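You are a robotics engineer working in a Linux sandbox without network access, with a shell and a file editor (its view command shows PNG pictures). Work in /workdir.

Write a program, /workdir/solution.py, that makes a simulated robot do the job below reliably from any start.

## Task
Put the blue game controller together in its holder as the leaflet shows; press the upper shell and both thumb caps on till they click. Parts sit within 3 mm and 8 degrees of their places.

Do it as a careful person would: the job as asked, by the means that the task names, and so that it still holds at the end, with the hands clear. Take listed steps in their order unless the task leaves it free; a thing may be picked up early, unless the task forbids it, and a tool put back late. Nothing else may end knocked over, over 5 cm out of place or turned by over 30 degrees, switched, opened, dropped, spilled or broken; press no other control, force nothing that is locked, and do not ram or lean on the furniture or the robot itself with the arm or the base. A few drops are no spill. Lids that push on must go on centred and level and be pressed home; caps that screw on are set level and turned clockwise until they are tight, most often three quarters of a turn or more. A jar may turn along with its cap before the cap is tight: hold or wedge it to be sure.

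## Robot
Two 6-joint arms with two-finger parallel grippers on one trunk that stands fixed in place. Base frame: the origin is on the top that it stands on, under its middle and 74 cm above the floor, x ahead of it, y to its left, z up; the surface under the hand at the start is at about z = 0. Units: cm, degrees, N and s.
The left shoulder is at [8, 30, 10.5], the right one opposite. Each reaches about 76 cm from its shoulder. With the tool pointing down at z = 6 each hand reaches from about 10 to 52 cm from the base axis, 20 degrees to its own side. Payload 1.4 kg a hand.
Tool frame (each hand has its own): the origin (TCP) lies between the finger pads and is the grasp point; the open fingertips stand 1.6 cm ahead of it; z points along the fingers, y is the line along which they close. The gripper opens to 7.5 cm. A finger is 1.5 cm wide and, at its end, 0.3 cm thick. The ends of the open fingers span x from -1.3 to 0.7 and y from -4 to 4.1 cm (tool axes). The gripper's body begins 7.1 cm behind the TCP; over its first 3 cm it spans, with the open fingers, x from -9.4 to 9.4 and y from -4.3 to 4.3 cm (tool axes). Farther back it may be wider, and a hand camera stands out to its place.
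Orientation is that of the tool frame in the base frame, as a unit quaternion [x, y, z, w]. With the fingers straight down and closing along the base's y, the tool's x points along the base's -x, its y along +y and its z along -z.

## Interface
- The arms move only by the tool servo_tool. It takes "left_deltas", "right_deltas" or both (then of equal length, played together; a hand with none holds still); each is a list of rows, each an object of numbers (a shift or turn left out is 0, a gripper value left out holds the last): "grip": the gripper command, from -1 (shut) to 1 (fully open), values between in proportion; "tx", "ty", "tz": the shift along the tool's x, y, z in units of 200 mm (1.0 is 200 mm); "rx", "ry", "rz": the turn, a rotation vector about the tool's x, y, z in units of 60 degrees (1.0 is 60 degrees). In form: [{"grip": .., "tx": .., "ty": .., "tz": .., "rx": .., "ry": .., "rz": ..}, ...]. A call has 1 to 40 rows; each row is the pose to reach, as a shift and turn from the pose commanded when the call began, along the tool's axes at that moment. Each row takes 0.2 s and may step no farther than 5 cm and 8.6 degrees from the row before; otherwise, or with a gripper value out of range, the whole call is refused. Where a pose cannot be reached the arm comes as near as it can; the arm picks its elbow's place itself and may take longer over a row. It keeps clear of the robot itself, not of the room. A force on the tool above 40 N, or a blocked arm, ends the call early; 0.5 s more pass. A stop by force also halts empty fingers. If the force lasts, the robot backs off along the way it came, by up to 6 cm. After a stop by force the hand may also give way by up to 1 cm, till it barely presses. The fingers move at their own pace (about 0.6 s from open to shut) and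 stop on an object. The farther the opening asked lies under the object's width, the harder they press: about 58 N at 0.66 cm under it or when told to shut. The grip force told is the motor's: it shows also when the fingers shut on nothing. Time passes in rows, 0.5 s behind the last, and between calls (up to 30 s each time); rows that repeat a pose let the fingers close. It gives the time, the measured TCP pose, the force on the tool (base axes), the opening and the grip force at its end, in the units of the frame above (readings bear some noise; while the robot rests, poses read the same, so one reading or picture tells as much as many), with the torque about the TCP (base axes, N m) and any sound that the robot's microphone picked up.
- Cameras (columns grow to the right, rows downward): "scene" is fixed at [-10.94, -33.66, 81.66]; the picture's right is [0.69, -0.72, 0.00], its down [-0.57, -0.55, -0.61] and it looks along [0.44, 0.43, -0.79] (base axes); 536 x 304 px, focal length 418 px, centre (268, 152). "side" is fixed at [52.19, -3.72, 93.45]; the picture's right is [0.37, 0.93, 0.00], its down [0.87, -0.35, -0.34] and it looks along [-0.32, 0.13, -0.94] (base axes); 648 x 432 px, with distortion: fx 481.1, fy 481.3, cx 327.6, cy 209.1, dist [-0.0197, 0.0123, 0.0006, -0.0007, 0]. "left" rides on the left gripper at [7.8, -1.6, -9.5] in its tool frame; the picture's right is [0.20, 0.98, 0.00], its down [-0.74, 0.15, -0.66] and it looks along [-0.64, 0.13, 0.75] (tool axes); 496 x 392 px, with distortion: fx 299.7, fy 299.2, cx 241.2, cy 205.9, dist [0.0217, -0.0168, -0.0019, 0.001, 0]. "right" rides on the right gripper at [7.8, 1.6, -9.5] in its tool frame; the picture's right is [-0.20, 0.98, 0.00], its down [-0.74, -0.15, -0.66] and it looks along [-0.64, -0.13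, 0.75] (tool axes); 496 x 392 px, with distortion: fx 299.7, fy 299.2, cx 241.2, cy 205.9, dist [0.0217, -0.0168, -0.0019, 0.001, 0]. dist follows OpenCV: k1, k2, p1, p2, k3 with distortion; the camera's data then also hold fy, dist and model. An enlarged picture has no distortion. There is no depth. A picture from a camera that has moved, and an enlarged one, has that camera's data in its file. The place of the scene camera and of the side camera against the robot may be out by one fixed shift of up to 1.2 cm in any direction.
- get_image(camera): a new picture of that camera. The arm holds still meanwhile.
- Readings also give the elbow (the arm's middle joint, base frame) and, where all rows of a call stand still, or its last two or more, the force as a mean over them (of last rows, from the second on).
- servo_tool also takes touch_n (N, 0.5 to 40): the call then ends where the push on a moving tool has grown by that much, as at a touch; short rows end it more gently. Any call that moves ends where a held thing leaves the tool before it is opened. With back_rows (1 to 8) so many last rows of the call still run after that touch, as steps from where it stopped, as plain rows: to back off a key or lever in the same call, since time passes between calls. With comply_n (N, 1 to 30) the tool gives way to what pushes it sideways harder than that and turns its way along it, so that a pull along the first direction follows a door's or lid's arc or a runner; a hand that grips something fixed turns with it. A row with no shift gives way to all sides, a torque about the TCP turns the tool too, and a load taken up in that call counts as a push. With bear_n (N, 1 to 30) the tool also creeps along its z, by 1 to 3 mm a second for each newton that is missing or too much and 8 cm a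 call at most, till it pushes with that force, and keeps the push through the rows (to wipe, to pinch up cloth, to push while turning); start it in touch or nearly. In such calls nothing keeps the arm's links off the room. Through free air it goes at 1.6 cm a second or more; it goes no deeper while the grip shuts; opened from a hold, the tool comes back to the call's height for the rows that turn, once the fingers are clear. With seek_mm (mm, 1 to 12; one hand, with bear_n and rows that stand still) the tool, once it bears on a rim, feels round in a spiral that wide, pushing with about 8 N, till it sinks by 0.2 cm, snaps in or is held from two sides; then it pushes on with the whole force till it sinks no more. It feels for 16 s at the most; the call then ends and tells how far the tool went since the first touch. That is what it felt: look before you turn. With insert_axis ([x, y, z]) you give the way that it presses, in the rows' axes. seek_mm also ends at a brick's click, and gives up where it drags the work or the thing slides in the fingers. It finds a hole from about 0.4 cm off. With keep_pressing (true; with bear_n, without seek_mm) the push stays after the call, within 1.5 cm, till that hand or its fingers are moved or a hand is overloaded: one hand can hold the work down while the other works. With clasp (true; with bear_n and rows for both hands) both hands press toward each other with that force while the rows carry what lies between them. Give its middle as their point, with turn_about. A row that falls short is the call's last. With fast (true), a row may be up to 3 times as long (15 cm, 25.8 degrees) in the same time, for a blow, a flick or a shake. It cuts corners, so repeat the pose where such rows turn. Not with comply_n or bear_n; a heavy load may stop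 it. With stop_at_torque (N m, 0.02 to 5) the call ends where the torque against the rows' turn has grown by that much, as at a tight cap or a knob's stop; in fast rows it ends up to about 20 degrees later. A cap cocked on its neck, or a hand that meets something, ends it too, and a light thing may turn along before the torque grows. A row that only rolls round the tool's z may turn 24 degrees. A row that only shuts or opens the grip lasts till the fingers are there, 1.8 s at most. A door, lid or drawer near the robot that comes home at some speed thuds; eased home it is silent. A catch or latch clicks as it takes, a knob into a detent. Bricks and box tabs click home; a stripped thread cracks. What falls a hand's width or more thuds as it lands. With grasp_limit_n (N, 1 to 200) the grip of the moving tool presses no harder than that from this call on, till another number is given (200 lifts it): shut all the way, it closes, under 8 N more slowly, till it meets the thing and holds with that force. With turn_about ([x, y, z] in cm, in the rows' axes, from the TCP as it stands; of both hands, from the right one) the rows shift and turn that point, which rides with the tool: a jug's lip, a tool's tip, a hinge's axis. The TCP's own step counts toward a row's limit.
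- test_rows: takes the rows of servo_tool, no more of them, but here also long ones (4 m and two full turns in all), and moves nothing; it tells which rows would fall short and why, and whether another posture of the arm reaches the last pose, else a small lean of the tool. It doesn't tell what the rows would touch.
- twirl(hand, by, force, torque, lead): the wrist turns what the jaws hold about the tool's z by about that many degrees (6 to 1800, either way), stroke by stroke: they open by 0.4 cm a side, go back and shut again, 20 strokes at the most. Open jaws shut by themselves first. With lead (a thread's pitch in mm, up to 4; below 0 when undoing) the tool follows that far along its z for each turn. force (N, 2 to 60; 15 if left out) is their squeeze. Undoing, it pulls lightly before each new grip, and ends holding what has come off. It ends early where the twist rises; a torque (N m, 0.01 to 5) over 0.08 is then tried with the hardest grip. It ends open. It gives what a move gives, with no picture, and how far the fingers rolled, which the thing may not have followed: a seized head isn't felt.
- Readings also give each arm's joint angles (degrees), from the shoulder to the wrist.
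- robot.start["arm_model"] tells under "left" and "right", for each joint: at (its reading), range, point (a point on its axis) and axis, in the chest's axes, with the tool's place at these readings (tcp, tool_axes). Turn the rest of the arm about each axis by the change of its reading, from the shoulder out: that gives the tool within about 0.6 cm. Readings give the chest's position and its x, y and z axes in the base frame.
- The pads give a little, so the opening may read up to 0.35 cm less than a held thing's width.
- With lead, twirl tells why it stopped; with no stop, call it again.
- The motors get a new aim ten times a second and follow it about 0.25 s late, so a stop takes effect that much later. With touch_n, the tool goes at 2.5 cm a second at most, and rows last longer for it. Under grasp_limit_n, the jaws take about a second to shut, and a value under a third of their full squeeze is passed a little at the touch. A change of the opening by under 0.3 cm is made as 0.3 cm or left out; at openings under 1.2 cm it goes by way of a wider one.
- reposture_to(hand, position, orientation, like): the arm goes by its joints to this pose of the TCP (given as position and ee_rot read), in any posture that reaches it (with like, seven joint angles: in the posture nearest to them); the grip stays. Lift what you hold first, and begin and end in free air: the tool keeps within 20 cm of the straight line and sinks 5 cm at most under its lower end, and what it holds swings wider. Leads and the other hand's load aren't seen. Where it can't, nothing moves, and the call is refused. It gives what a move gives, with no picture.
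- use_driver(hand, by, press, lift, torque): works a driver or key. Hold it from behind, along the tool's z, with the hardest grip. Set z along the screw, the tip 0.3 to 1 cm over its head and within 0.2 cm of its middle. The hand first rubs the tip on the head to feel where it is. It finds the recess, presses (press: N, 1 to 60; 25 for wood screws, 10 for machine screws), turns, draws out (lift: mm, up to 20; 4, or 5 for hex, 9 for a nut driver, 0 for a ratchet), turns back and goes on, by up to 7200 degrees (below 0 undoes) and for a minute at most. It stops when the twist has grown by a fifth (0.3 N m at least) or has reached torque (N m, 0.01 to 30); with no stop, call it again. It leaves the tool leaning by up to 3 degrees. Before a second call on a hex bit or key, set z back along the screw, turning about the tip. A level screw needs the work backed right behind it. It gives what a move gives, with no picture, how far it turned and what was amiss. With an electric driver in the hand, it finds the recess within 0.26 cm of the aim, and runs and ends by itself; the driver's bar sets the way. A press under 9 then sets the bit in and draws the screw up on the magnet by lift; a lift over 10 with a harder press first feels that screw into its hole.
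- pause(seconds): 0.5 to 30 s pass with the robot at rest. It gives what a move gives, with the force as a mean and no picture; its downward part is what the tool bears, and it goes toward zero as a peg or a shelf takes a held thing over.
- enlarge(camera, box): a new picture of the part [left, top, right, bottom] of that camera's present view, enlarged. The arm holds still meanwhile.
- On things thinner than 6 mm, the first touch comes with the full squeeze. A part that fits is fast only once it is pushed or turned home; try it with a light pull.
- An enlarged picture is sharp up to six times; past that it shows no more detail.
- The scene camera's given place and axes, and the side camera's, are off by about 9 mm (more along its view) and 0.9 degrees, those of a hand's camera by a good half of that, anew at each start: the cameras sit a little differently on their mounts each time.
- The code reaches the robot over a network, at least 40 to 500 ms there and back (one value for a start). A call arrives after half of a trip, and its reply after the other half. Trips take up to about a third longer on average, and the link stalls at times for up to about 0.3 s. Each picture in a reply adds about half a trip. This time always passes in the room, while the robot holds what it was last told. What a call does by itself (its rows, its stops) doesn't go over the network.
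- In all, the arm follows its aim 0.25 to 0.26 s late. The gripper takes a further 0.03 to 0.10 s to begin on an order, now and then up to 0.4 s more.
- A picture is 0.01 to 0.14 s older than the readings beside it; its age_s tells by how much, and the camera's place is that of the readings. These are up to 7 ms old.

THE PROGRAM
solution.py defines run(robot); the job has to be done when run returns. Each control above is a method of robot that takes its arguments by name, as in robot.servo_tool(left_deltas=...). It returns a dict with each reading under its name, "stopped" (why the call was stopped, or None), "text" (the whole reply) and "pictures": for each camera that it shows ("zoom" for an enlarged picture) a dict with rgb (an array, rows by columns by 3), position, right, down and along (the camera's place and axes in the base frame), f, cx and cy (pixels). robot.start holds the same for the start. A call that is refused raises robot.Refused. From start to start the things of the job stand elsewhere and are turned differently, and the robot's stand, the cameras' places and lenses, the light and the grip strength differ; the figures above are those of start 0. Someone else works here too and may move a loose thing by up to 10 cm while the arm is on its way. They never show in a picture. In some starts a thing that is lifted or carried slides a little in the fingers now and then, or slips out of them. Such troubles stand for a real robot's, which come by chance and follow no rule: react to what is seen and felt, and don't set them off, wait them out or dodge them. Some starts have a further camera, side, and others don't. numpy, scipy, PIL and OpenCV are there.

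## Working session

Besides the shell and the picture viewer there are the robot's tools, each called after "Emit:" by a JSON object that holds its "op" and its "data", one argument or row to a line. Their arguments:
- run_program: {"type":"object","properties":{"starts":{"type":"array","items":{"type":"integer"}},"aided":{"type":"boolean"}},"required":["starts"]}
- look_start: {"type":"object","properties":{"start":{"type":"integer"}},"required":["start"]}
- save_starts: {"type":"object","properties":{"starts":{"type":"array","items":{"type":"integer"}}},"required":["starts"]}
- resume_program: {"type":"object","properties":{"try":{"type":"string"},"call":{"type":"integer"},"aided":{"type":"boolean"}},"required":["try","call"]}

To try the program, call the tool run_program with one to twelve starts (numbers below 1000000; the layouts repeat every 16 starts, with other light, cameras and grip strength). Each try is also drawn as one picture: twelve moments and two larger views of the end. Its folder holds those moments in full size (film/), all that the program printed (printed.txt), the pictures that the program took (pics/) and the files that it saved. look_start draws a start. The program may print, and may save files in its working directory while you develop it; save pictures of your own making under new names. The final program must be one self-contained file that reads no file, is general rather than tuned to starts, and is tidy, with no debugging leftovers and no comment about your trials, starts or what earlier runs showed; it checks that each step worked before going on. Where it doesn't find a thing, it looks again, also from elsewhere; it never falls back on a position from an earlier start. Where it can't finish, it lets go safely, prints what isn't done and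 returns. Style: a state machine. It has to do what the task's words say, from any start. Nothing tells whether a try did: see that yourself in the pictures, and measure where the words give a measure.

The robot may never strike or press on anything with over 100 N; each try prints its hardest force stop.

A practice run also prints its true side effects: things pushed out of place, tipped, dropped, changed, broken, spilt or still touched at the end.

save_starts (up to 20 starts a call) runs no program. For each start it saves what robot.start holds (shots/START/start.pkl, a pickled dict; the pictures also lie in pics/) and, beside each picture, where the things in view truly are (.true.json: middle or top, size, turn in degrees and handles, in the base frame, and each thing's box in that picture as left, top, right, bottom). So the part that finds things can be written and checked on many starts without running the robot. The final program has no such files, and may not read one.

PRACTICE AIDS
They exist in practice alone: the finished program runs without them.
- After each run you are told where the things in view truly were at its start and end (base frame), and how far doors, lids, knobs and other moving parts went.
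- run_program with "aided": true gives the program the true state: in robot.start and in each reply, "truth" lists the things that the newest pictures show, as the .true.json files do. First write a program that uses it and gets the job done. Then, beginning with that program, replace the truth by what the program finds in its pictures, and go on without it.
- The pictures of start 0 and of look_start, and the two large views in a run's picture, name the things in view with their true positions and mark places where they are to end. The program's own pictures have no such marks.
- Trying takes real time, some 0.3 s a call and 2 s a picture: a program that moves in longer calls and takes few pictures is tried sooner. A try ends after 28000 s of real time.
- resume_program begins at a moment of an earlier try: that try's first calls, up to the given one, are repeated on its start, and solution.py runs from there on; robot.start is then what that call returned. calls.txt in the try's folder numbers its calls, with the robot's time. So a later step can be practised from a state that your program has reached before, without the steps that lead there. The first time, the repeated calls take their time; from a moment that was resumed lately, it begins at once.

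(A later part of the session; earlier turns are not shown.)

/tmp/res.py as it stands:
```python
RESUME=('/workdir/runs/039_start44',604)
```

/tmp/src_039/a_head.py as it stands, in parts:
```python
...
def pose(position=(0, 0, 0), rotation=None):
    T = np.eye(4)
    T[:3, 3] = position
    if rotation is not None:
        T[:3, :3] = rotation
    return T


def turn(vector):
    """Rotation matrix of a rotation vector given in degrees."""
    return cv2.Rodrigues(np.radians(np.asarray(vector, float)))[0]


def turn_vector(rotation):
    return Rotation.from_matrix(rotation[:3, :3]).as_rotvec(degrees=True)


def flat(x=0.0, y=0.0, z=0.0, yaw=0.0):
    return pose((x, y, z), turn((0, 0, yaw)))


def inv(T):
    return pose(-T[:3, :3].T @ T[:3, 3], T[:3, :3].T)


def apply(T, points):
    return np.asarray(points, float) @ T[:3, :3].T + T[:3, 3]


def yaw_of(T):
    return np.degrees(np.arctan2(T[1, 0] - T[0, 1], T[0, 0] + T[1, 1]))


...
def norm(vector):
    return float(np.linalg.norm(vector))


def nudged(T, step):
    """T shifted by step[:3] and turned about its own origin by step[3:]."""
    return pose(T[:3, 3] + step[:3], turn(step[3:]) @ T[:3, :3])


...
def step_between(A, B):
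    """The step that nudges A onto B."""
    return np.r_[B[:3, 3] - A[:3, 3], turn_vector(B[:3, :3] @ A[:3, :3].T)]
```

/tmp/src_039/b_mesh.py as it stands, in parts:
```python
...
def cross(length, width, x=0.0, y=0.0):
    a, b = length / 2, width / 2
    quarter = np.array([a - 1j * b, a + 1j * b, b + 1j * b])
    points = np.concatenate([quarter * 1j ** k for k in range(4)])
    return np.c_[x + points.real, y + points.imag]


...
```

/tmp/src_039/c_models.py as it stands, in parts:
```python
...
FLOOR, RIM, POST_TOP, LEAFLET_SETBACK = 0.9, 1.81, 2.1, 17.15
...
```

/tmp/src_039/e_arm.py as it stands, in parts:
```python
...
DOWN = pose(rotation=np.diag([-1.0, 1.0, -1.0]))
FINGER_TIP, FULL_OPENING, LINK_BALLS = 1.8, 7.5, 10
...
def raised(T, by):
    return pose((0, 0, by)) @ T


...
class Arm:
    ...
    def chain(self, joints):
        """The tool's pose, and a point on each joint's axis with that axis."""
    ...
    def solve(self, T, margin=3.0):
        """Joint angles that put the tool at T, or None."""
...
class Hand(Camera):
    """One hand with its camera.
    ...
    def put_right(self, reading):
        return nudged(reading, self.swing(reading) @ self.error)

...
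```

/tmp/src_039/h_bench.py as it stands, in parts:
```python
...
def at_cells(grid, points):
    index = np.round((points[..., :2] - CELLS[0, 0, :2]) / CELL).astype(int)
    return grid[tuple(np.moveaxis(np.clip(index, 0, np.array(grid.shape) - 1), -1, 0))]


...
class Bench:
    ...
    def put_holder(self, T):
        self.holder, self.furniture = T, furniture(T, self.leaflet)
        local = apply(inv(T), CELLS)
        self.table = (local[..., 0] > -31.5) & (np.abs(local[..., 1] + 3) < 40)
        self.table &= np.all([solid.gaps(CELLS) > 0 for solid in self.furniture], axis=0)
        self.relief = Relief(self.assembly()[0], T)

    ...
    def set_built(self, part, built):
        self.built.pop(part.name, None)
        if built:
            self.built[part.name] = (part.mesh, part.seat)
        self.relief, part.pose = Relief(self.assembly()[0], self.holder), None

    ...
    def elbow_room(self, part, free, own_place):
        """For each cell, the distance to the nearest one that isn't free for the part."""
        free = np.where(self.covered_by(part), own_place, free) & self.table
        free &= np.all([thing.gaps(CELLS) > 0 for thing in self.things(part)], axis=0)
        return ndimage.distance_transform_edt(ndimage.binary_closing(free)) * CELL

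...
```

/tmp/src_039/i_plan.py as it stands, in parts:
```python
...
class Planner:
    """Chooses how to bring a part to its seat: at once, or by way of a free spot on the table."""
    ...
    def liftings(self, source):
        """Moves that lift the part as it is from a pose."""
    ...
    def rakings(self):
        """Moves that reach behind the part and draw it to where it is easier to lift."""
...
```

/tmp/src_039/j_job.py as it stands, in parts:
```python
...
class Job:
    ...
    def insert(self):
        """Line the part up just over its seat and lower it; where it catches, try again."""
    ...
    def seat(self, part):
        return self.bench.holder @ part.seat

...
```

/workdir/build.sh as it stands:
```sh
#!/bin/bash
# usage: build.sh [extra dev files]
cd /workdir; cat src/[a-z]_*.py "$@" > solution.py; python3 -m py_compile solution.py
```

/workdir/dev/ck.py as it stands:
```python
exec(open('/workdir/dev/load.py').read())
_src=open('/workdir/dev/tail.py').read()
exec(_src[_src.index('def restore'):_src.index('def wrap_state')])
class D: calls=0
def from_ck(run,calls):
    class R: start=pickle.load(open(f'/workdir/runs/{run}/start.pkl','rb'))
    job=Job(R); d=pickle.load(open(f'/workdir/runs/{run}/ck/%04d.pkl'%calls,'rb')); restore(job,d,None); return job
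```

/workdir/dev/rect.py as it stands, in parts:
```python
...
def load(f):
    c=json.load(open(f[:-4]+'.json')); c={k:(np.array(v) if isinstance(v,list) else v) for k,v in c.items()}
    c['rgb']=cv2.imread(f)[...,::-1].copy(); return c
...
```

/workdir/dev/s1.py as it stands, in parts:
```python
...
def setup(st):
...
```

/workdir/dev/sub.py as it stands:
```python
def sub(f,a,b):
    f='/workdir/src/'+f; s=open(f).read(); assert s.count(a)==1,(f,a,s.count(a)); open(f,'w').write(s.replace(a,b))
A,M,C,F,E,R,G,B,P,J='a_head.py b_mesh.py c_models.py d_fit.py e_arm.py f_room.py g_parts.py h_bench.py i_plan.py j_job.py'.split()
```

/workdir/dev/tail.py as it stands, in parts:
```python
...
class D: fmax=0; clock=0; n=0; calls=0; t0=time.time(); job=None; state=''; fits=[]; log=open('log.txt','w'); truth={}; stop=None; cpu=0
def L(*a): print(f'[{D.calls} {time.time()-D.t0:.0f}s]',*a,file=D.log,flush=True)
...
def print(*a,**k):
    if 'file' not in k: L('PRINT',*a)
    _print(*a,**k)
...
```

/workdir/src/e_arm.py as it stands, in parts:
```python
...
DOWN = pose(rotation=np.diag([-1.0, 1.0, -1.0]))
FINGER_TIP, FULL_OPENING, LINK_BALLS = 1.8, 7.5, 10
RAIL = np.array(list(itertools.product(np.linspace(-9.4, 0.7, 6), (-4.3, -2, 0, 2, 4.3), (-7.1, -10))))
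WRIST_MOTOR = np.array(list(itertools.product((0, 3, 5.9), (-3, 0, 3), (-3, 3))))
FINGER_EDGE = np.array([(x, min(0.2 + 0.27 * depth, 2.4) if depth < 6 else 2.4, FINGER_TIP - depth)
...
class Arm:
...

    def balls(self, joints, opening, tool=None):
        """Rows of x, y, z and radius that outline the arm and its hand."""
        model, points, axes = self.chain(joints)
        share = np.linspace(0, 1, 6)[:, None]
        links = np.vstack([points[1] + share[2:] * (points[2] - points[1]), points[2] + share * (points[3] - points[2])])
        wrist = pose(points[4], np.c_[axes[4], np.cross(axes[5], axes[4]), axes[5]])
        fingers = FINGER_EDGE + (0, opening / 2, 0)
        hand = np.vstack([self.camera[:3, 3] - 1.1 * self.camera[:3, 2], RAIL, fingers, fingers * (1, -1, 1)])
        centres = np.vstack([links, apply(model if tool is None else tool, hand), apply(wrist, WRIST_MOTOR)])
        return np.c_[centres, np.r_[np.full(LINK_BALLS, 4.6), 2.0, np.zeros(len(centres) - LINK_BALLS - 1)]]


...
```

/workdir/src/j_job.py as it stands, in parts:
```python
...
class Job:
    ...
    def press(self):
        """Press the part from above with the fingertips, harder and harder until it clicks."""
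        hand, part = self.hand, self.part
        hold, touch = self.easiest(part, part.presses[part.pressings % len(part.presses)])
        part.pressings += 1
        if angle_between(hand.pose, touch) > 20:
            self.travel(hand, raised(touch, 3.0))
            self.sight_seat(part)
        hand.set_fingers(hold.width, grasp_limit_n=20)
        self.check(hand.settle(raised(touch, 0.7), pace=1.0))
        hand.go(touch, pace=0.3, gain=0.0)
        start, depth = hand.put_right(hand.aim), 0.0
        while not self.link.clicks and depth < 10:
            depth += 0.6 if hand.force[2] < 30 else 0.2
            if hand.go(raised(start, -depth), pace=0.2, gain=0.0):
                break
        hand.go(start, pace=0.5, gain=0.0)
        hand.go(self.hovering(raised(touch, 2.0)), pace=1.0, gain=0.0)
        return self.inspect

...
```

Emit:
{"op": "resume_program", "data": {
  "try": "039_start44",
  "call": 604
}}

```text
start 44: the program ran to its end; ended at 612 s after 63 calls; force stops 1, the hardest at 40 N; side effects: none; picture: runs/040_start44/film.png
truly, at the start (base frame, cm): red rumble motor middle [18.1, -6.0, 1.2], turned -178.0 degrees; yellow rumble motor middle [26.5, 13.9, 1.2], turned 137.0 degrees; battery pack middle [35.7, 36.7, 0.6], turned -159.0 degrees; controller board middle [20.3, 24.5, 1.1], turned -92.0 degrees; cross key middle [45.9, 5.8, 0.9], turned 115.0 degrees; orange key row middle [22.2, -12.5, 0.9], turned 6.0 degrees; upper controller shell middle [40.4, -9.4, 1.0], turned 88.0 degrees; thumb cap middle [27.0, -7.3, 0.9], turned -56.0 degrees; thumb cap middle [49.7, 11.4, 0.9], turned -116.0 degrees; small board rest middle [46.5, 31.0, 0.7], turned -90.0 degrees; key switch middle [32.8,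 -30.5, 0.8], turned -90.0 degrees; keypad board middle [47.0, -35.0, 2.4], turned -90.0 degrees; key switch middle [33.2, -25.5, 0.8], turned -90.0 degrees; key switch middle [33.2, -35.5, 0.8], turned -90.0 degrees; long board rest middle [47.0, -35.0, 0.7], turned -90.0 degrees; key switch middle [27.4, -30.5, 0.8], turned -90.0 degrees
truly, at the end (base frame, cm): red rumble motor middle [34.4, 17.9, 2.1], turned -144.0 degrees; yellow rumble motor middle [34.3, 6.0, 2.1], turned 156.0 degrees; battery pack middle [38.6, 11.9, 1.5], turned -91.0 degrees; controller board middle [38.5, 11.9, 3.2], turned -90.0 degrees; cross key middle [37.7, 11.9, 3.2], turned -180.0 degrees; orange key row middle [40.0, 11.9, 3.2], turned 91.0 degrees; upper controller shell middle [36.8, 11.9, 2.8], turned -90.0 degrees; thumb cap middle [38.5, 16.9, 4.3], turned -110.0 degrees; thumb cap middle [38.6, 6.8, 4.4], turned 16.0 degrees; lower controller shell middle [36.8, 11.9, 1.7], turned -90.0 degrees; keypad board middle [47.0, -35.0, 2.4], turned -90.0 degrees; key switch middle [32.8, -30.5, 0.8], turned -90.0 degrees; key switch middle [33.2, -25.5, 0.8], turned -90.0 degrees; key switch middle [33.2, -35.5, 0.8], turned -90.0 degrees; thumb cap rest middle [49.0, -5.0, 0.7], turned -90.0 degrees; key switch middle [27.4, -30.5, 0.8], turned -90.0 degrees
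```

```bash
cd /workdir && grep "P rel" runs/040_start44/log.txt | sed 's/  */ /g' | cut -c1-200 | awk 'NR<=6 || NR%2==0'
```

```text
[615 489s] P rel [0.09 0.01 3.58] tilt [0.06 0.09 0. ] aim-read [-0.07 0. -0.08] F [ 4.2 -2.9 2.9] T [0.06, 0.03, -0.02] w 0.0
[619 492s] P rel [0.13 0.02 3.53] tilt [-0.19 0.16 -0. ] aim-read [-0.11 -0.01 -0.63] F [ 3.6 -1.8 6. ] T [0.13, 0.03, -0.01] w 0.0
[620 495s] P rel [ 0.06 -0.06 3.48] tilt [-0.71 -0.19 0. ] aim-read [-0.04 0.07 -1.18] F [ 1.2 -1. 7.9] T [0.09, 0.03, 0.03] w 0.0
[621 497s] P rel [ 0.06 -0.08 3.44] tilt [-1.22 -0.53 -0. ] aim-read [-0.04 0.09 -1.74] F [0.5 0.2 9. ] T [0.09, 0.05, 0.04] w 0.0
[625 502s] P rel [ 0.05 -0.12 3.39] tilt [-1.69 -0.51 0. ] aim-read [-0.03 0.13 -2.29] F [ 2. -0.9 12.4] T [0.17, 0.08, 0.01] w 0.0
[626 504s] P rel [ 0. -0.17 3.36] tilt [-2.07 -0.95 0. ] aim-read [ 0.02 0.18 -2.86] F [ 0.5 1. 13.1] T [0.17, 0.14, 0.03] w 0.0
[631 511s] P rel [ 0.01 -0.21 3.27] tilt [-3.02 -0.92 -0. ] aim-read [ 0.01 0.22 -3.97] F [ 1.9 1.3 17.9] T [0.18, 0.14, 0.01] w 0.0
[633 518s] P rel [ 0.04 -0.29 3.17] tilt [-3.68 -1.65 -0. ] aim-read [-0.02 0.3 -5.07] F [-0.3 2. 21. ] T [0.3, 0.22, -0.03] w 0.0
[638 527s] P rel [ 0.01 -0.31 3.05] tilt [-4.11 -1.86 0. ] aim-read [ 0.01 0.32 -6.15] F [-0.6 4. 26.1] T [0.37, 0.2, 0.0] w 0.0
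[643 536s] P rel [-0.07 -0.26 2.56] tilt [-4.77 -1.03 -0. ] aim-read [ 0.09 0.27 -6.86] F [-1.1 5.9 28.8] T [0.33, 0.19, 0.0] w 0.0
[645 542s] P rel [-0.1 -0.21 2.43] tilt [-5.36 -1.04 -0. ] aim-read [ 0.12 0.22 -7.53] F [-3.1 5.5 32.3] T [0.38, 0.23, -0.01] w 0.0
[650 548s] P rel [-0.09 -0.23 2.39] tilt [-5.36 -1.04 0. ] aim-read [ 0.11 0.24 -7.89] F [-1.7 7.6 34.8] T [0.42, 0.25, 0.0] w 0.0
[655 559s] P rel [-0.09 -0.23 2.39] tilt [-5.59 -1.08 -0. ] aim-read [ 0.11 0.24 -8.29] F [-4.2 7.6 34.7] T [0.36, 0.25, -0.01] w 0.0
[657 565s] P rel [-0.08 -0.24 2.35] tilt [-5.59 -1.08 0. ] aim-read [ 0.1 0.25 -8.65] F [-4.4 7.8 36.8] T [0.43, 0.22, 0.0] w 0.0
[662 573s] P rel [-0.79 0.04 3.58] tilt [-6.23 0.19 0. ] aim-read [0. 0. 0.] F [-0.8 1.1 4.5] T [0.09, 0.1, 0.0] w 0.0
[667 579s] P rel [ 0.54 -0.35 4.63] tilt [-0.19 -1.39 0. ] aim-read [-0.52 0.36 0.87] F [-2. 1.6 -0.6] T [-0.04, 0.01, -0.02] w 0.0
```

View /workdir/runs/040_start44/press.jpg

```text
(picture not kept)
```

```bash
cd /workdir && cat > dev/pr2.py <<'E'
_go=Hand.go
class PR: n=0
def go(s,goal,*a,**k):
    r=_go(s,goal,*a,**k)
    if sys._getframe(1).f_code.co_name in ('press','push'):
        job=D.job; seat=job.seat(job.part); PR.n+=1
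        _,points,axes=s.arm.chain(s.joints); J=np.vstack([np.cross(axes,s.read[:3,3]-points).T/100,axes.T])
        tau=J.T@np.r_[s.force,s.reply['left_ft_torque']]; qa=s.arm.solve(s.aim,0); qr=s.arm.solve(s.read,0)
        L('   P rel',step_between(seat,s.pose)[:3],'tilt',turn_vector(s.pose@inv(DOWN)@flat(yaw=-yaw_of(s.pose@inv(DOWN))))[:2],'F',s.force,'tau',tau,'dq',qr-qa)
    return r
Hand.go=go
D.stop=lambda s,n: n=='inspect' and PR.n>0
E
./build.sh dev/tail.py dev/pr2.py /tmp/res.py; python3 - <<'E'
import pickle,numpy as np
s=pickle.load(open('/workdir/shots/0/start.pkl','rb'))
print(s['arm_model']['left'])
E
```

```text
{'at': [0.4, 25.71, 0.0, 75.87, 80.38, 89.8, 0.3], 'range': [[-148.0, 173.0], [-88.0, 118.0], [0.0, 0.0], [2.0, 175.0], [-88.0, 88.0], [2.0, 178.0], [-118.0, 118.0]], 'point': [[6.0, 30.0, -4.09], [8.0, 29.98, 0.0], [8.0, 29.98, 0.0], [19.45, 29.9, 23.79], [44.66, 29.73, 24.75], [48.35, 29.71, 17.22], [44.28, 29.72, 13.82]], 'axis': [[0.0, 0.0, -1.0], [0.0069, 1.0, 0.0], [0.0, 0.0, 0.0], [0.0069, 1.0, 0.0], [0.0069, 1.0, 0.0], [0.9994, -0.0069, -0.0343], [0.0343, 0.0032, 0.9994]], 'slides': [False, False, False, False, False, False, False], 'tcp': [39.44, 29.69, 0.88], 'tool_axes': [[-0.9994, 0.0017, 0.0343], [0.0016, 1.0, -0.0033], [-0.0343, -0.0032, -0.9994]]}
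```

Emit:
{"op": "resume_program", "data": {
  "try": "039_start44",
  "call": 604
}}

```text
start 44: the program ran to its end; ended at 610 s after 36 calls; force stops 1, the hardest at 40 N; side effects: none; picture: runs/041_start44/film.png
truly, at the start (base frame, cm): red rumble motor middle [18.1, -6.0, 1.2], turned -178.0 degrees; yellow rumble motor middle [26.5, 13.9, 1.2], turned 137.0 degrees; battery pack middle [35.7, 36.7, 0.6], turned -159.0 degrees; controller board middle [20.3, 24.5, 1.1], turned -92.0 degrees; cross key middle [45.9, 5.8, 0.9], turned 115.0 degrees; orange key row middle [22.2, -12.5, 0.9], turned 6.0 degrees; upper controller shell middle [40.4, -9.4, 1.0], turned 88.0 degrees; thumb cap middle [27.0, -7.3, 0.9], turned -56.0 degrees; thumb cap middle [49.7, 11.4, 0.9], turned -116.0 degrees; small board rest middle [46.5, 31.0, 0.7], turned -90.0 degrees; key switch middle [32.8, -30.5, 0.8], turned -90.0 degrees; keypad board middle [47.0, -35.0, 2.4], turned -90.0 degrees; key switch middle [33.2, -25.5, 0.8], turned -90.0 degrees; key switch middle [33.2, -35.5, 0.8], turned -90.0 degrees; long board rest middle [47.0, -35.0, 0.7], turned -90.0 degrees; key switch middle [27.4, -30.5, 0.8], turned -90.0 degrees
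truly, at the end (base frame, cm): controller board middle [38.5, 11.9, 3.2], turned -90.0 degrees; cross key middle [37.7, 11.9, 3.2], turned -180.0 degrees; orange key row middle [40.0, 11.9, 3.2], turned 91.0 degrees; upper controller shell middle [36.8, 11.9, 2.8], turned -90.0 degrees; thumb cap middle [38.5, 16.9, 4.3], turned -110.0 degrees; thumb cap middle [38.6, 6.8, 4.4], turned 15.0 degrees; lower controller shell middle [36.8, 11.9, 1.7], turned -90.0 degrees; keypad board middle [47.0, -35.0, 2.4], turned -90.0 degrees; key switch middle [32.8, -30.5, 0.8], turned -90.0 degrees; key switch middle [33.2, -25.5, 0.8], turned -90.0 degrees; key switch middle [33.2, -35.5, 0.8], turned -90.0 degrees; thumb cap rest middle [49.0, -5.0, 0.7], turned -90.0 degrees; key switch middle [27.4, -30.5, 0.8], turned -90.0 degrees; key switch middle [27.0, -25.5, 0.8], turned -90.0 degrees; key switch middle [27.0, -35.5, 0.8], turned -90.0 degrees; keypad case middle [36.2, -50.0, 1.0], turned -90.0 degrees
```

```bash
cd /workdir && grep "P rel" runs/041_start44/log.txt | sed 's/  */ /g; s/.*P rel//' | cut -c1-200 | awk 'NR<=2 || NR%2==0'
```

```text
 [ 0.15 -0.02 3.69] tilt [-0.02 -0.09] F [0.4 0.4 0.9] tau [-0.25 -0.35 -0.26 -0.03 0.08 0.02] dq [-0.03 0.16 -0.69 0.45 0.04 0.1 ]
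 [ 0.15 -0.08 3.51] tilt [-0.29 0.09] F [ 3.3 -2.9 5.1] tau [ 0.15 -1.96 -2.27 -0.9 -0.26 0.21] dq [-0.09 0.12 -1.54 1.32 -0.29 0.05]
 [ 0.08 -0.19 3.43] tilt [-1.32 -0.6 ] F [1.3 0.5 7.9] tau [-0.47 -2.92 -2.12 -0.11 -0.07 0.03] dq [-0.08 -1.33 -1.81 1.89 -0.72 -0.12]
 [ 0.03 -0.31 3.36] tilt [-2.14 -1.13] F [ 0.4 -0.1 13.4] tau [-0.06 -4.96 -3.4 -0.02 -0.46 0.07] dq [-0.04 -2.61 -2.41 2.86 -1.08 -0.16]
 [ 0.05 -0.33 3.29] tilt [-3.04 -1.32] F [ 1. 0.1 17.4] tau [-0.25 -6.39 -4.45 -0.07 -0.63 0.1 ] dq [-0.28 -3.76 -3.18 4.1 -1.71 -0.24]
 [ 0.11 -0.46 3.18] tilt [-3.94 -1.52] F [ 0.7 1.5 22.3] tau [-0.64 -8.25 -5.53 0.04 -0.72 0.09] dq [-0.42 -4.77 -4.06 5.32 -2.34 -0.29]
 [ 0.1 -0.42 3.1 ] tilt [-4.48 -1.75] F [-1. 3.2 26. ] tau [-0.8 -9.51 -5.85 0.56 -0.82 0.04] dq [-0.58 -6.12 -4.47 6.58 -2.66 -0.41]
 [-0.06 -0.37 2.59] tilt [-4.81 -1.34] F [-2.2 4.7 28.7] tau [ -0.99 -10.42 -6.01 0.97 -0.85 -0.04] dq [-0.73 -7.05 -4.61 7.79 -3.18 -0.64]
 [-0.08 -0.35 2.44] tilt [-5.24 -1.55] F [-2.3 6. 32.2] tau [ -1.39 -11.66 -6.72 1.08 -0.86 -0.04] dq [-0.84 -8.08 -4.53 8.33 -3.42 -0.72]
 [-0.08 -0.36 2.41] tilt [-5.35 -1.57] F [-5.2 7.2 32.3] tau [ -1.05 -11.65 -5.97 1.72 -0.9 -0.2 ] dq [-0.86 -8.47 -4.79 8.9 -3.5 -0.73]
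 [-0.08 -0.37 2.38] tilt [-5.37 -1.46] F [-4.6 7.2 34.7] tau [ -1.26 -12.52 -6.67 1.63 -0.96 -0.1 ] dq [-0.88 -8.72 -5.26 9.7 -3.58 -0.74]
 [-0.07 -0.38 2.35] tilt [-5.37 -1.46] F [-3.7 7.1 35.9] tau [ -1.42 -12.95 -7.15 1.48 -1.01 -0.08] dq [-0.87 -9.04 -5.64 10.41 -3.58 -0.74]
 [-0.73 -0.09 3.61] tilt [-6.18 0.01] F [-0.2 1. 3.6] tau [-0.27 -1.21 -0.65 0.23 -0.07 -0. ] dq [0. 0. 0. 0. 0. 0.]
 [ 0.45 -0.43 4.47] tilt [-0.12 -1.18] F [-4.8 3.8 -2.5] tau [-0.05 1.05 2.1 1.41 0.13 -0.3 ] dq [ 0.49 0.52 1.45 -2.99 0.6 0.09]
```

```bash
cd /workdir && python3 - <<'E'
import sys; sys.path.insert(0,'dev')
from sub import *
sub(E,"FINGER_TIP, FULL_OPENING, LINK_BALLS = 1.8, 7.5, 10\n","FINGER_TIP, FULL_OPENING, LINK_BALLS = 1.8, 7.5, 10\nJOINT_STIFFNESS = np.array([140, 140, 140, 18, 20, 18])  # N cm for each degree\n")
sub(E,'''    def balls(self, joints, opening, tool=None):
''','''    def lead(self, joints, force):
        """The step by which the aim has to lie beyond the tool for the soft joints to push with just this force."""
        tool, points, axes = self.chain(joints)
        torques = np.cross(axes, tool[:3, 3] - points) @ force
        return step_between(tool, self.chain(joints + torques / JOINT_STIFFNESS)[0])

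    def balls(self, joints, opening, tool=None):
''')
sub(J,'''        start, depth = hand.put_right(hand.aim), 0.0
        while not self.link.clicks and depth < 10:
            depth += 0.6 if hand.force[2] < 30 else 0.2
            if hand.go(raised(start, -depth), pace=0.2, gain=0.0):
                break
''','''        start, joints = hand.put_right(hand.aim), hand.joints
        for force in np.r_[3:30:3, 30:44]:
            if self.link.clicks or hand.go(nudged(start, hand.arm.lead(joints, (0, 0, -force))), pace=0.25, gain=0.0):
                break
''')
E
./build.sh dev/tail.py dev/pr2.py /tmp/res.py; python3 - <<'E'
exec(open('/workdir/dev/ck.py').read())
job=from_ck('039_start44',604); h=job.bench.left; p=job.part
for part in job.bench.parts[6:]:
  for hold in part.presses[0]:
    T=job.seat(part)@hold.tool(); q=h.arm.solve(T)
    if q is not None: print(part.name,hold.yaw,q,h.arm.lead(q,(0,0,-30)))
E
```

```text
upper shell 90 [27.65 29.75 82.73 67.51 89.99 28.36] [-0.24  1.16 -6.51  5.27  3.33 -0.15]
left thumb cap 90 [20.29 27.18 83.53 69.28 89.99 21.01] [-0.03  0.74 -6.25  3.85  3.61 -0.1 ]
left thumb cap 60 [23.61 27.89 82.47 69.63 89.99 -5.68] [-0.13 -0.15 -6.26  1.09  4.13  0.02]
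left thumb cap 120 [17.49 24.23 87.83 67.92 89.99 48.2 ] [-0.79  1.76 -6.22  6.74  5.1  -0.3 ]
left thumb cap 30 [ 26.78  26.18  85.    68.8   89.99 -32.51] [-1.02 -0.64 -6.24 -0.71  6.45  0.17]
left thumb cap 150 [15.84 19.77 94.08 66.14 89.99 76.56] [-2.29  2.6  -6.18  8.98  8.28 -0.58]
right thumb cap 90 [32.63 38.55 65.7  75.73 89.99 33.35] [-0.01  1.26 -7.64  6.63  3.66 -0.21]
right thumb cap 60 [35.43 40.7  62.12 77.16 89.99  6.14] [ 0.05  0.21 -7.66  3.68  3.96 -0.03]
right thumb cap 120 [30.56 34.15 72.83 73.01 89.99 61.27] [-0.9   2.5  -7.59  9.81  5.29 -0.48]
right thumb cap 30 [ 38.36  39.88  63.49  76.61  90.   -20.92] [-0.67 -0.35 -7.65  1.78  6.04  0.12]
right thumb cap 150 [29.78 28.78 81.14 70.07 89.99 90.5 ] [-2.44  3.62 -7.52 12.41  8.5  -0.78]
```

Emit:
{"op": "resume_program", "data": {
  "try": "039_start44",
  "call": 604
}}

```text
start 44: the program ran to its end; ended at 597 s after 21 calls; force stops 0; side effects: none; picture: runs/042_start44/film.png
truly, at the start (base frame, cm): red rumble motor middle [18.1, -6.0, 1.2], turned -178.0 degrees; yellow rumble motor middle [26.5, 13.9, 1.2], turned 137.0 degrees; battery pack middle [35.7, 36.7, 0.6], turned -159.0 degrees; controller board middle [20.3, 24.5, 1.1], turned -92.0 degrees; cross key middle [45.9, 5.8, 0.9], turned 115.0 degrees; orange key row middle [22.2, -12.5, 0.9], turned 6.0 degrees; upper controller shell middle [40.4, -9.4, 1.0], turned 88.0 degrees; thumb cap middle [27.0, -7.3, 0.9], turned -56.0 degrees; thumb cap middle [49.7, 11.4, 0.9], turned -116.0 degrees; small board rest middle [46.5, 31.0, 0.7], turned -90.0 degrees; key switch middle [32.8, -30.5, 0.8], turned -90.0 degrees; keypad board middle [47.0, -35.0, 2.4], turned -90.0 degrees; key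 switch middle [33.2, -25.5, 0.8], turned -90.0 degrees; key switch middle [33.2, -35.5, 0.8], turned -90.0 degrees; long board rest middle [47.0, -35.0, 0.7], turned -90.0 degrees; key switch middle [27.4, -30.5, 0.8], turned -90.0 degrees
truly, at the end (base frame, cm): controller board middle [38.5, 12.0, 3.2], turned -91.0 degrees; cross key middle [37.7, 12.0, 3.2], turned 180.0 degrees; orange key row middle [39.9, 12.0, 3.2], turned 90.0 degrees; upper controller shell middle [36.7, 12.0, 2.8], turned -90.0 degrees; thumb cap middle [38.6, 17.0, 4.3], turned -111.0 degrees; thumb cap middle [38.4, 7.0, 4.3], turned 20.0 degrees; lower controller shell middle [36.7, 12.0, 1.7], turned -90.0 degrees; keypad board middle [47.0, -35.0, 2.4], turned -90.0 degrees; key switch middle [32.8, -30.5, 0.8], turned -90.0 degrees; key switch middle [33.2, -25.5, 0.8], turned -90.0 degrees; key switch middle [33.2, -35.5, 0.8], turned -90.0 degrees; key switch middle [27.4, -30.5, 0.8], turned -90.0 degrees; thumb cap rest middle [49.0, -5.0, 0.7], turned -90.0 degrees; key switch middle [27.0, -25.5, 0.8], turned -90.0 degrees; key switch middle [27.0, -35.5, 0.8], turned -90.0 degrees; keypad case middle [36.2, -50.0, 1.0], turned -90.0 degrees
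```

```bash
cd /workdir && grep "P rel\|SAYS" runs/042_start44/log.txt | sed 's/  */ /g; s/.*P rel//' | cut -c1-200
```

```text
 [0.07 0.03 3.59] tilt [-0.07 -0.01] F [ 2. -0.4 1.3] tau [-0.37 -0.5 -0.77 -0.41 0.07 0.09] dq [-0.07 0.03 -0.25 0.17 -0.05 -0.21]
 [0.07 0.03 3.49] tilt [-0.07 -0.02] F [ 1.4 -1.4 4.3] tau [ 0.11 -1.61 -1.48 -0.36 -0.2 0.11] dq [-0.02 -0.87 -0.47 -0.12 -0.56 0.08]
 [0.08 0.09 3.39] tilt [-0.01 0.24] F [-2.5 2. 4.6] tau [-0.05 -1.65 -0.32 0.77 -0.06 -0.14] dq [-0.08 -1.53 -1.02 -0.05 -1.18 0.06]
 [0.02 0.02 3.36] tilt [-0. 0.23] F [ 2.3 -1.7 9.9] tau [-0. -3.79 -3.12 -0.57 -0.43 0.16] dq [ 0.1 -2.44 -1.39 -0.18 -1.69 0.28]
 [-0.03 0.03 3.24] tilt [0.28 0.53] F [-3.5 1.8 10. ] tau [ 0.33 -3.6 -1.37 1.05 -0.42 -0.21] dq [ 0.2 -2.97 -2.12 0.1 -2.15 0.31]
 [-0.01 0.15 3.19] tilt [0.17 0.51] F [-3.4 0.9 12.1] tau [ 0.57 -4.41 -2.03 0.94 -0.59 -0.15] dq [ 0.06 -4.05 -2.17 -0.25 -2.76 0.43]
 [-0.02 0.11 3.14] tilt [0.11 0.74] F [ 1.1 -0.9 17.5] tau [ 0.03 -6.54 -4.52 -0.09 -0.7 0.11] dq [ 0.11 -4.68 -2.88 -0.14 -3.47 0.3 ]
 [-0.06 0.02 3.07] tilt [0.15 1.1 ] F [ 2.8 -1.1 20.2] tau [-0.32 -7.59 -5.54 -0.4 -0.7 0.17] dq [ 0.23 -5.16 -3.78 0.17 -4.18 0.33]
 [-0.03 0.22 2.95] tilt [0.2 1.35] F [-0.6 0.4 20.8] tau [ 0.02 -7.71 -4.73 0.48 -0.78 0.01] dq [-0.03 -6.06 -3.84 -0.03 -4.82 0.38]
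[623 35s] SAYS ['heard: snap']
 [-0.13 0.24 2.7 ] tilt [0.58 1.79] F [-0.3 -1.4 23.5] tau [ 0.52 -8.82 -5.68 0.23 -1.19 0.1 ] dq [ 0.09 -6.52 -4.38 0.14 -5.31 0.43]
 [-0.05 0. 3.47] tilt [-0.28 0.41] F [2.2 0.2 0.2] tau [-0.59 -0.09 -0.48 -0.39 0.19 0.05] dq [-0.12 0.03 0.1 0.04 -0.47 -0.04]
 [0. 0.02 5.21] tilt [-0.19 0.55] F [-2.1 0. -1.2] tau [ 0.51 0.47 0.73 0.42 -0.2 -0.06] dq [-0.18 0.28 0.31 -0.26 -0.48 -0.11]
```

```bash
cd /workdir; for s in 43 56 47 46; do echo "--- $s"; grep -m1 -B6 -A3 "PRINT" runs/039_start$s/log.txt | sed 's/ err .*//; s/  */ /g' | cut -c1-170; done
```

```text
--- 43
[132 373s] miss [-0.02 -0.11 0.8 0.05 0.35 -0.4 ] F [-1.5 -1. -0.3] grip [-0.02 0.16 0.07 1.13 0.22 0. ]
[135 378s] #88 fit_held yellow motor score 0.70 n 301 at [34.36 35.82 1.62] yaw -90.3 tilt 0.3 moved [-0.02 -0. 0.03 -0.03 0.03 -0. ] 
[135 379s] #89 measure assembly score 0.69 n 1160 at [36.78 41.77 0. ] yaw -90.2 tilt 0.1 moved [ 0.13 -0.08 0. 0.08 -0.05 -0.23] 
[135 379s] miss [-0.01 -0.04 0.71 -0.4 0.09 -0.06] F [-3.5 -0.4 -0.9] grip [-0.02 0.15 0.07 1.1 0.18 0. ]
[139 385s] #90 fit_held yellow motor score 0.47 n 214 at [34.18 35.9 0.93] yaw -90.1 tilt 1.6 moved [-0.04 -0.02 0.01 -0.57 -1.22 0. ] 
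[139 387s] #91 fit_held yellow motor score 0.76 n 236 at [34.43 35.93 1.04] yaw -90.0 tilt 10.0 moved [ 0. 0. -0. 0.06 -0.01 0.01] 
[139 387s] PRINT yellow motor: it has shifted in the fingers
[139 387s] == recover yellow motor (t 0)
[147 403s] == set_aside yellow motor (t 212)
[151 412s] #93 fit_held yellow motor score 0.74 n 367 at [27.4 55.95 5.62] yaw -0.1 tilt 0.3 moved [ 0.01 -0.03 0.06 -0.09 -0.03 0. ] 
--- 56
[469 1001s] #210 fit_held assembly score 0.48 n 189 at [33.2 16.49 3.94] yaw -90.3 tilt 0.3 moved [-0.14 0.05 0.19 0.05 0.12 0. ] 
[469 1003s] #211 fit_held assembly score 0.48 n 193 at [33.19 16.5 3.95] yaw -90.3 tilt 0.3 moved [-0.01 0. 0.01 -0.01 0.02 0. ] 
[469 1004s] #212 measure assembly score 0.69 n 499 at [31.44 11.38 -0.09] yaw -90.3 tilt 0.3 moved [ 0.02 -0.03 -0.09 -0.23 -0.1 -0.27] 
[469 1004s] miss [ 0.01 0.07 0.47 0.5 0.1 -0.04] F [ 1.8 -0.8 6.1] grip [-0.05 0.02 0.12 -0.37 -0.06 0. ]
[473 1014s] #213 fit_held assembly score 0.30 n 202 at [33.08 16.56 3.99] yaw -90.0 tilt 0.7 moved [-0.34 0.09 0.42 -0.21 0.96 0. ] 
[473 1015s] #214 fit_held assembly score 0.31 n 193 at [33.43 16.21 4.05] yaw -90.1 tilt 25.9 moved [ 0. 0. 0.01 -0.03 -0.3 0.06] 
[473 1015s] PRINT left thumb cap: it has shifted in the fingers
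[473 1015s] == recover left thumb cap (t 0)
[481 1030s] == set_aside left thumb cap (t 729)
[485 1035s] #216 fit_held assembly score 0.45 n 258 at [34.84 25.17 6.48] yaw -119.9 tilt 1.3 moved [-0.09 0.1 0.22 -0.44 -1.22 0. ] 
--- 47
[429 722s] move right upper shell cost 0.5 (180, 5.59, [0.0, 1.8]) open 7.2 tool yaw 90 tilt 0 from [ 39.65 -10.59 0. ] tilt 0 spot (array([17.42, -7.54]), -60, 0) 
[429 722s] == approach upper shell (t 0)
[434 728s] #206 locate upper shell score 0.85 n 281 at [ 39.78 -10.3 -0.12] yaw -89.8 tilt 1.0 moved [ 0.09 0.06 -0.12 0.19 -0.95 -7.27] right
[435 731s] move right upper shell cost -2.0 (180, 5.59, [0.0, 1.8]) open 7.2 tool yaw 90 tilt 0 from [ 39.65 -10.46 0. ] tilt 0 spot (array([17.42, -7.54]), -60, 0) AT
[436 732s] == come_down upper shell (t 0)
[438 733s] #208 come_down upper shell score 0.10 n 335 at [40.35 -9.98 0.04] yaw -89.9 tilt 0.8 moved [ 0.71 0.48 0.04 0.82 0. -0.17] 
[438 733s] PRINT upper shell: the upper shell has gone from under the hand
[438 733s] == recover upper shell (t 0)
[446 737s] == plan upper shell (t 411)
[446 737s] == search upper shell (t 411)
--- 46
[123 308s] reckoned off [-0.02 -0.04 0.03] shift [ 0.02 -0.01 -0.05]
[123 308s] == next_part yellow motor (t 0)
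[123 308s] == plan battery (t 0)
[123 308s] move left battery cost 0.3 (90, 4.8, [0.0, 0.0]) open 6.4 tool yaw 6 tilt 0 from [17.43 17.79 0. ] tilt 0 spot None 
[123 308s] == approach battery (t 0)
[126 316s] #74 locate battery score 0.01 n 218 at [21.33 15.24 -0.09] yaw 169.3 tilt 0.0 moved [-0.05 -0.2 -0.09 0. 0. -3.23] left
[126 316s] PRINT battery: the battery isn't where it was seen
[126 316s] == recover battery (t 0)
[132 319s] == plan battery (t 0)
[132 319s] == search battery (t 0)
```

```bash
cd /workdir && cat > dev/cov.py <<'E'
import sys; args=sys.argv[1:]; sys.argv=sys.argv[:1]
exec(open('/workdir/dev/s1.py').read())
rng=np.random.default_rng(1); n=bad=hard=0
for st in map(int,args):
    job=setup(st); b=job.bench; b.leaflet=b.holder@flat(0,LEAFLET_SETBACK); b.put_holder(b.holder)
    for p in b.parts:
        if p.pose is None: continue
        T0=p.pose; er=b.elbow_room(p,~b.taken,True)
        for k in range(10):
            a=rng.uniform(0,360); d=rng.uniform(5,10); T=flat(*(T0[:2,3]+d*turn((0,0,a))[:2,0]),0,yaw_of(T0)+rng.uniform(-20,20))
            pts=apply(T,p.outline)
            if at_cells(er,pts).min()<0.6 or min(np.linalg.norm(pts[:,:2]-h.arm.base,axis=1).min() for h in (b.left,b.right))<6: continue
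            p.pose=T; pl=Planner(b,p); c=min([m.cost for m in pl.liftings(T)],default=np.inf); n+=1; r=None
            if c>10 and p.broad: r=min([m.cost for m in pl.rakings()],default=np.inf)
            if min(c,r or np.inf)>40: bad+=1; print(st,p.name,T[:2,3],'from',T0[:2,3],'rel holder',apply(inv(b.holder),T[:3,3])[:2],'lift %.0f'%c,'rake',r and round(r,0),flush=True)
        p.pose=None; b.set_built(p,True)
print(n,bad)
E
(timeout 570 python3 dev/cov.py 0 1 2 3 4 5 6 7 > /tmp/c1.txt 2>&1 & timeout 570 python3 dev/cov.py 8 9 10 11 12 13 14 15 > /tmp/c2.txt 2>&1; wait); cat /tmp/c1.txt /tmp/c2.txt | sed 's/  */ /g' | cut -c1-140
```

```text
478 0
13 battery [ 9.53 38.79] from [16.8 38.8] rel holder [-16.79 -27.27] lift 93 rake 74.0
15 battery [67.59 37.85] from [58.7 39.5] rel holder [-25.85 30.79] lift inf rake 138.0
479 2
```

```bash
cd /workdir; sed -i 's/^if .Drop. in globals.*$//' dev/r.py; ./build.sh dev/tail.py dev/drop.py dev/r.py; cat dev/r.py
```

```text
def _stop(s,n):
    if n in ('recover','give_up') and s.bench.holder is not None:
        post(s); os.rename('post.jpg','post%04d.jpg'%D.calls)
    return D.calls>1500
D.stop=_stop
```

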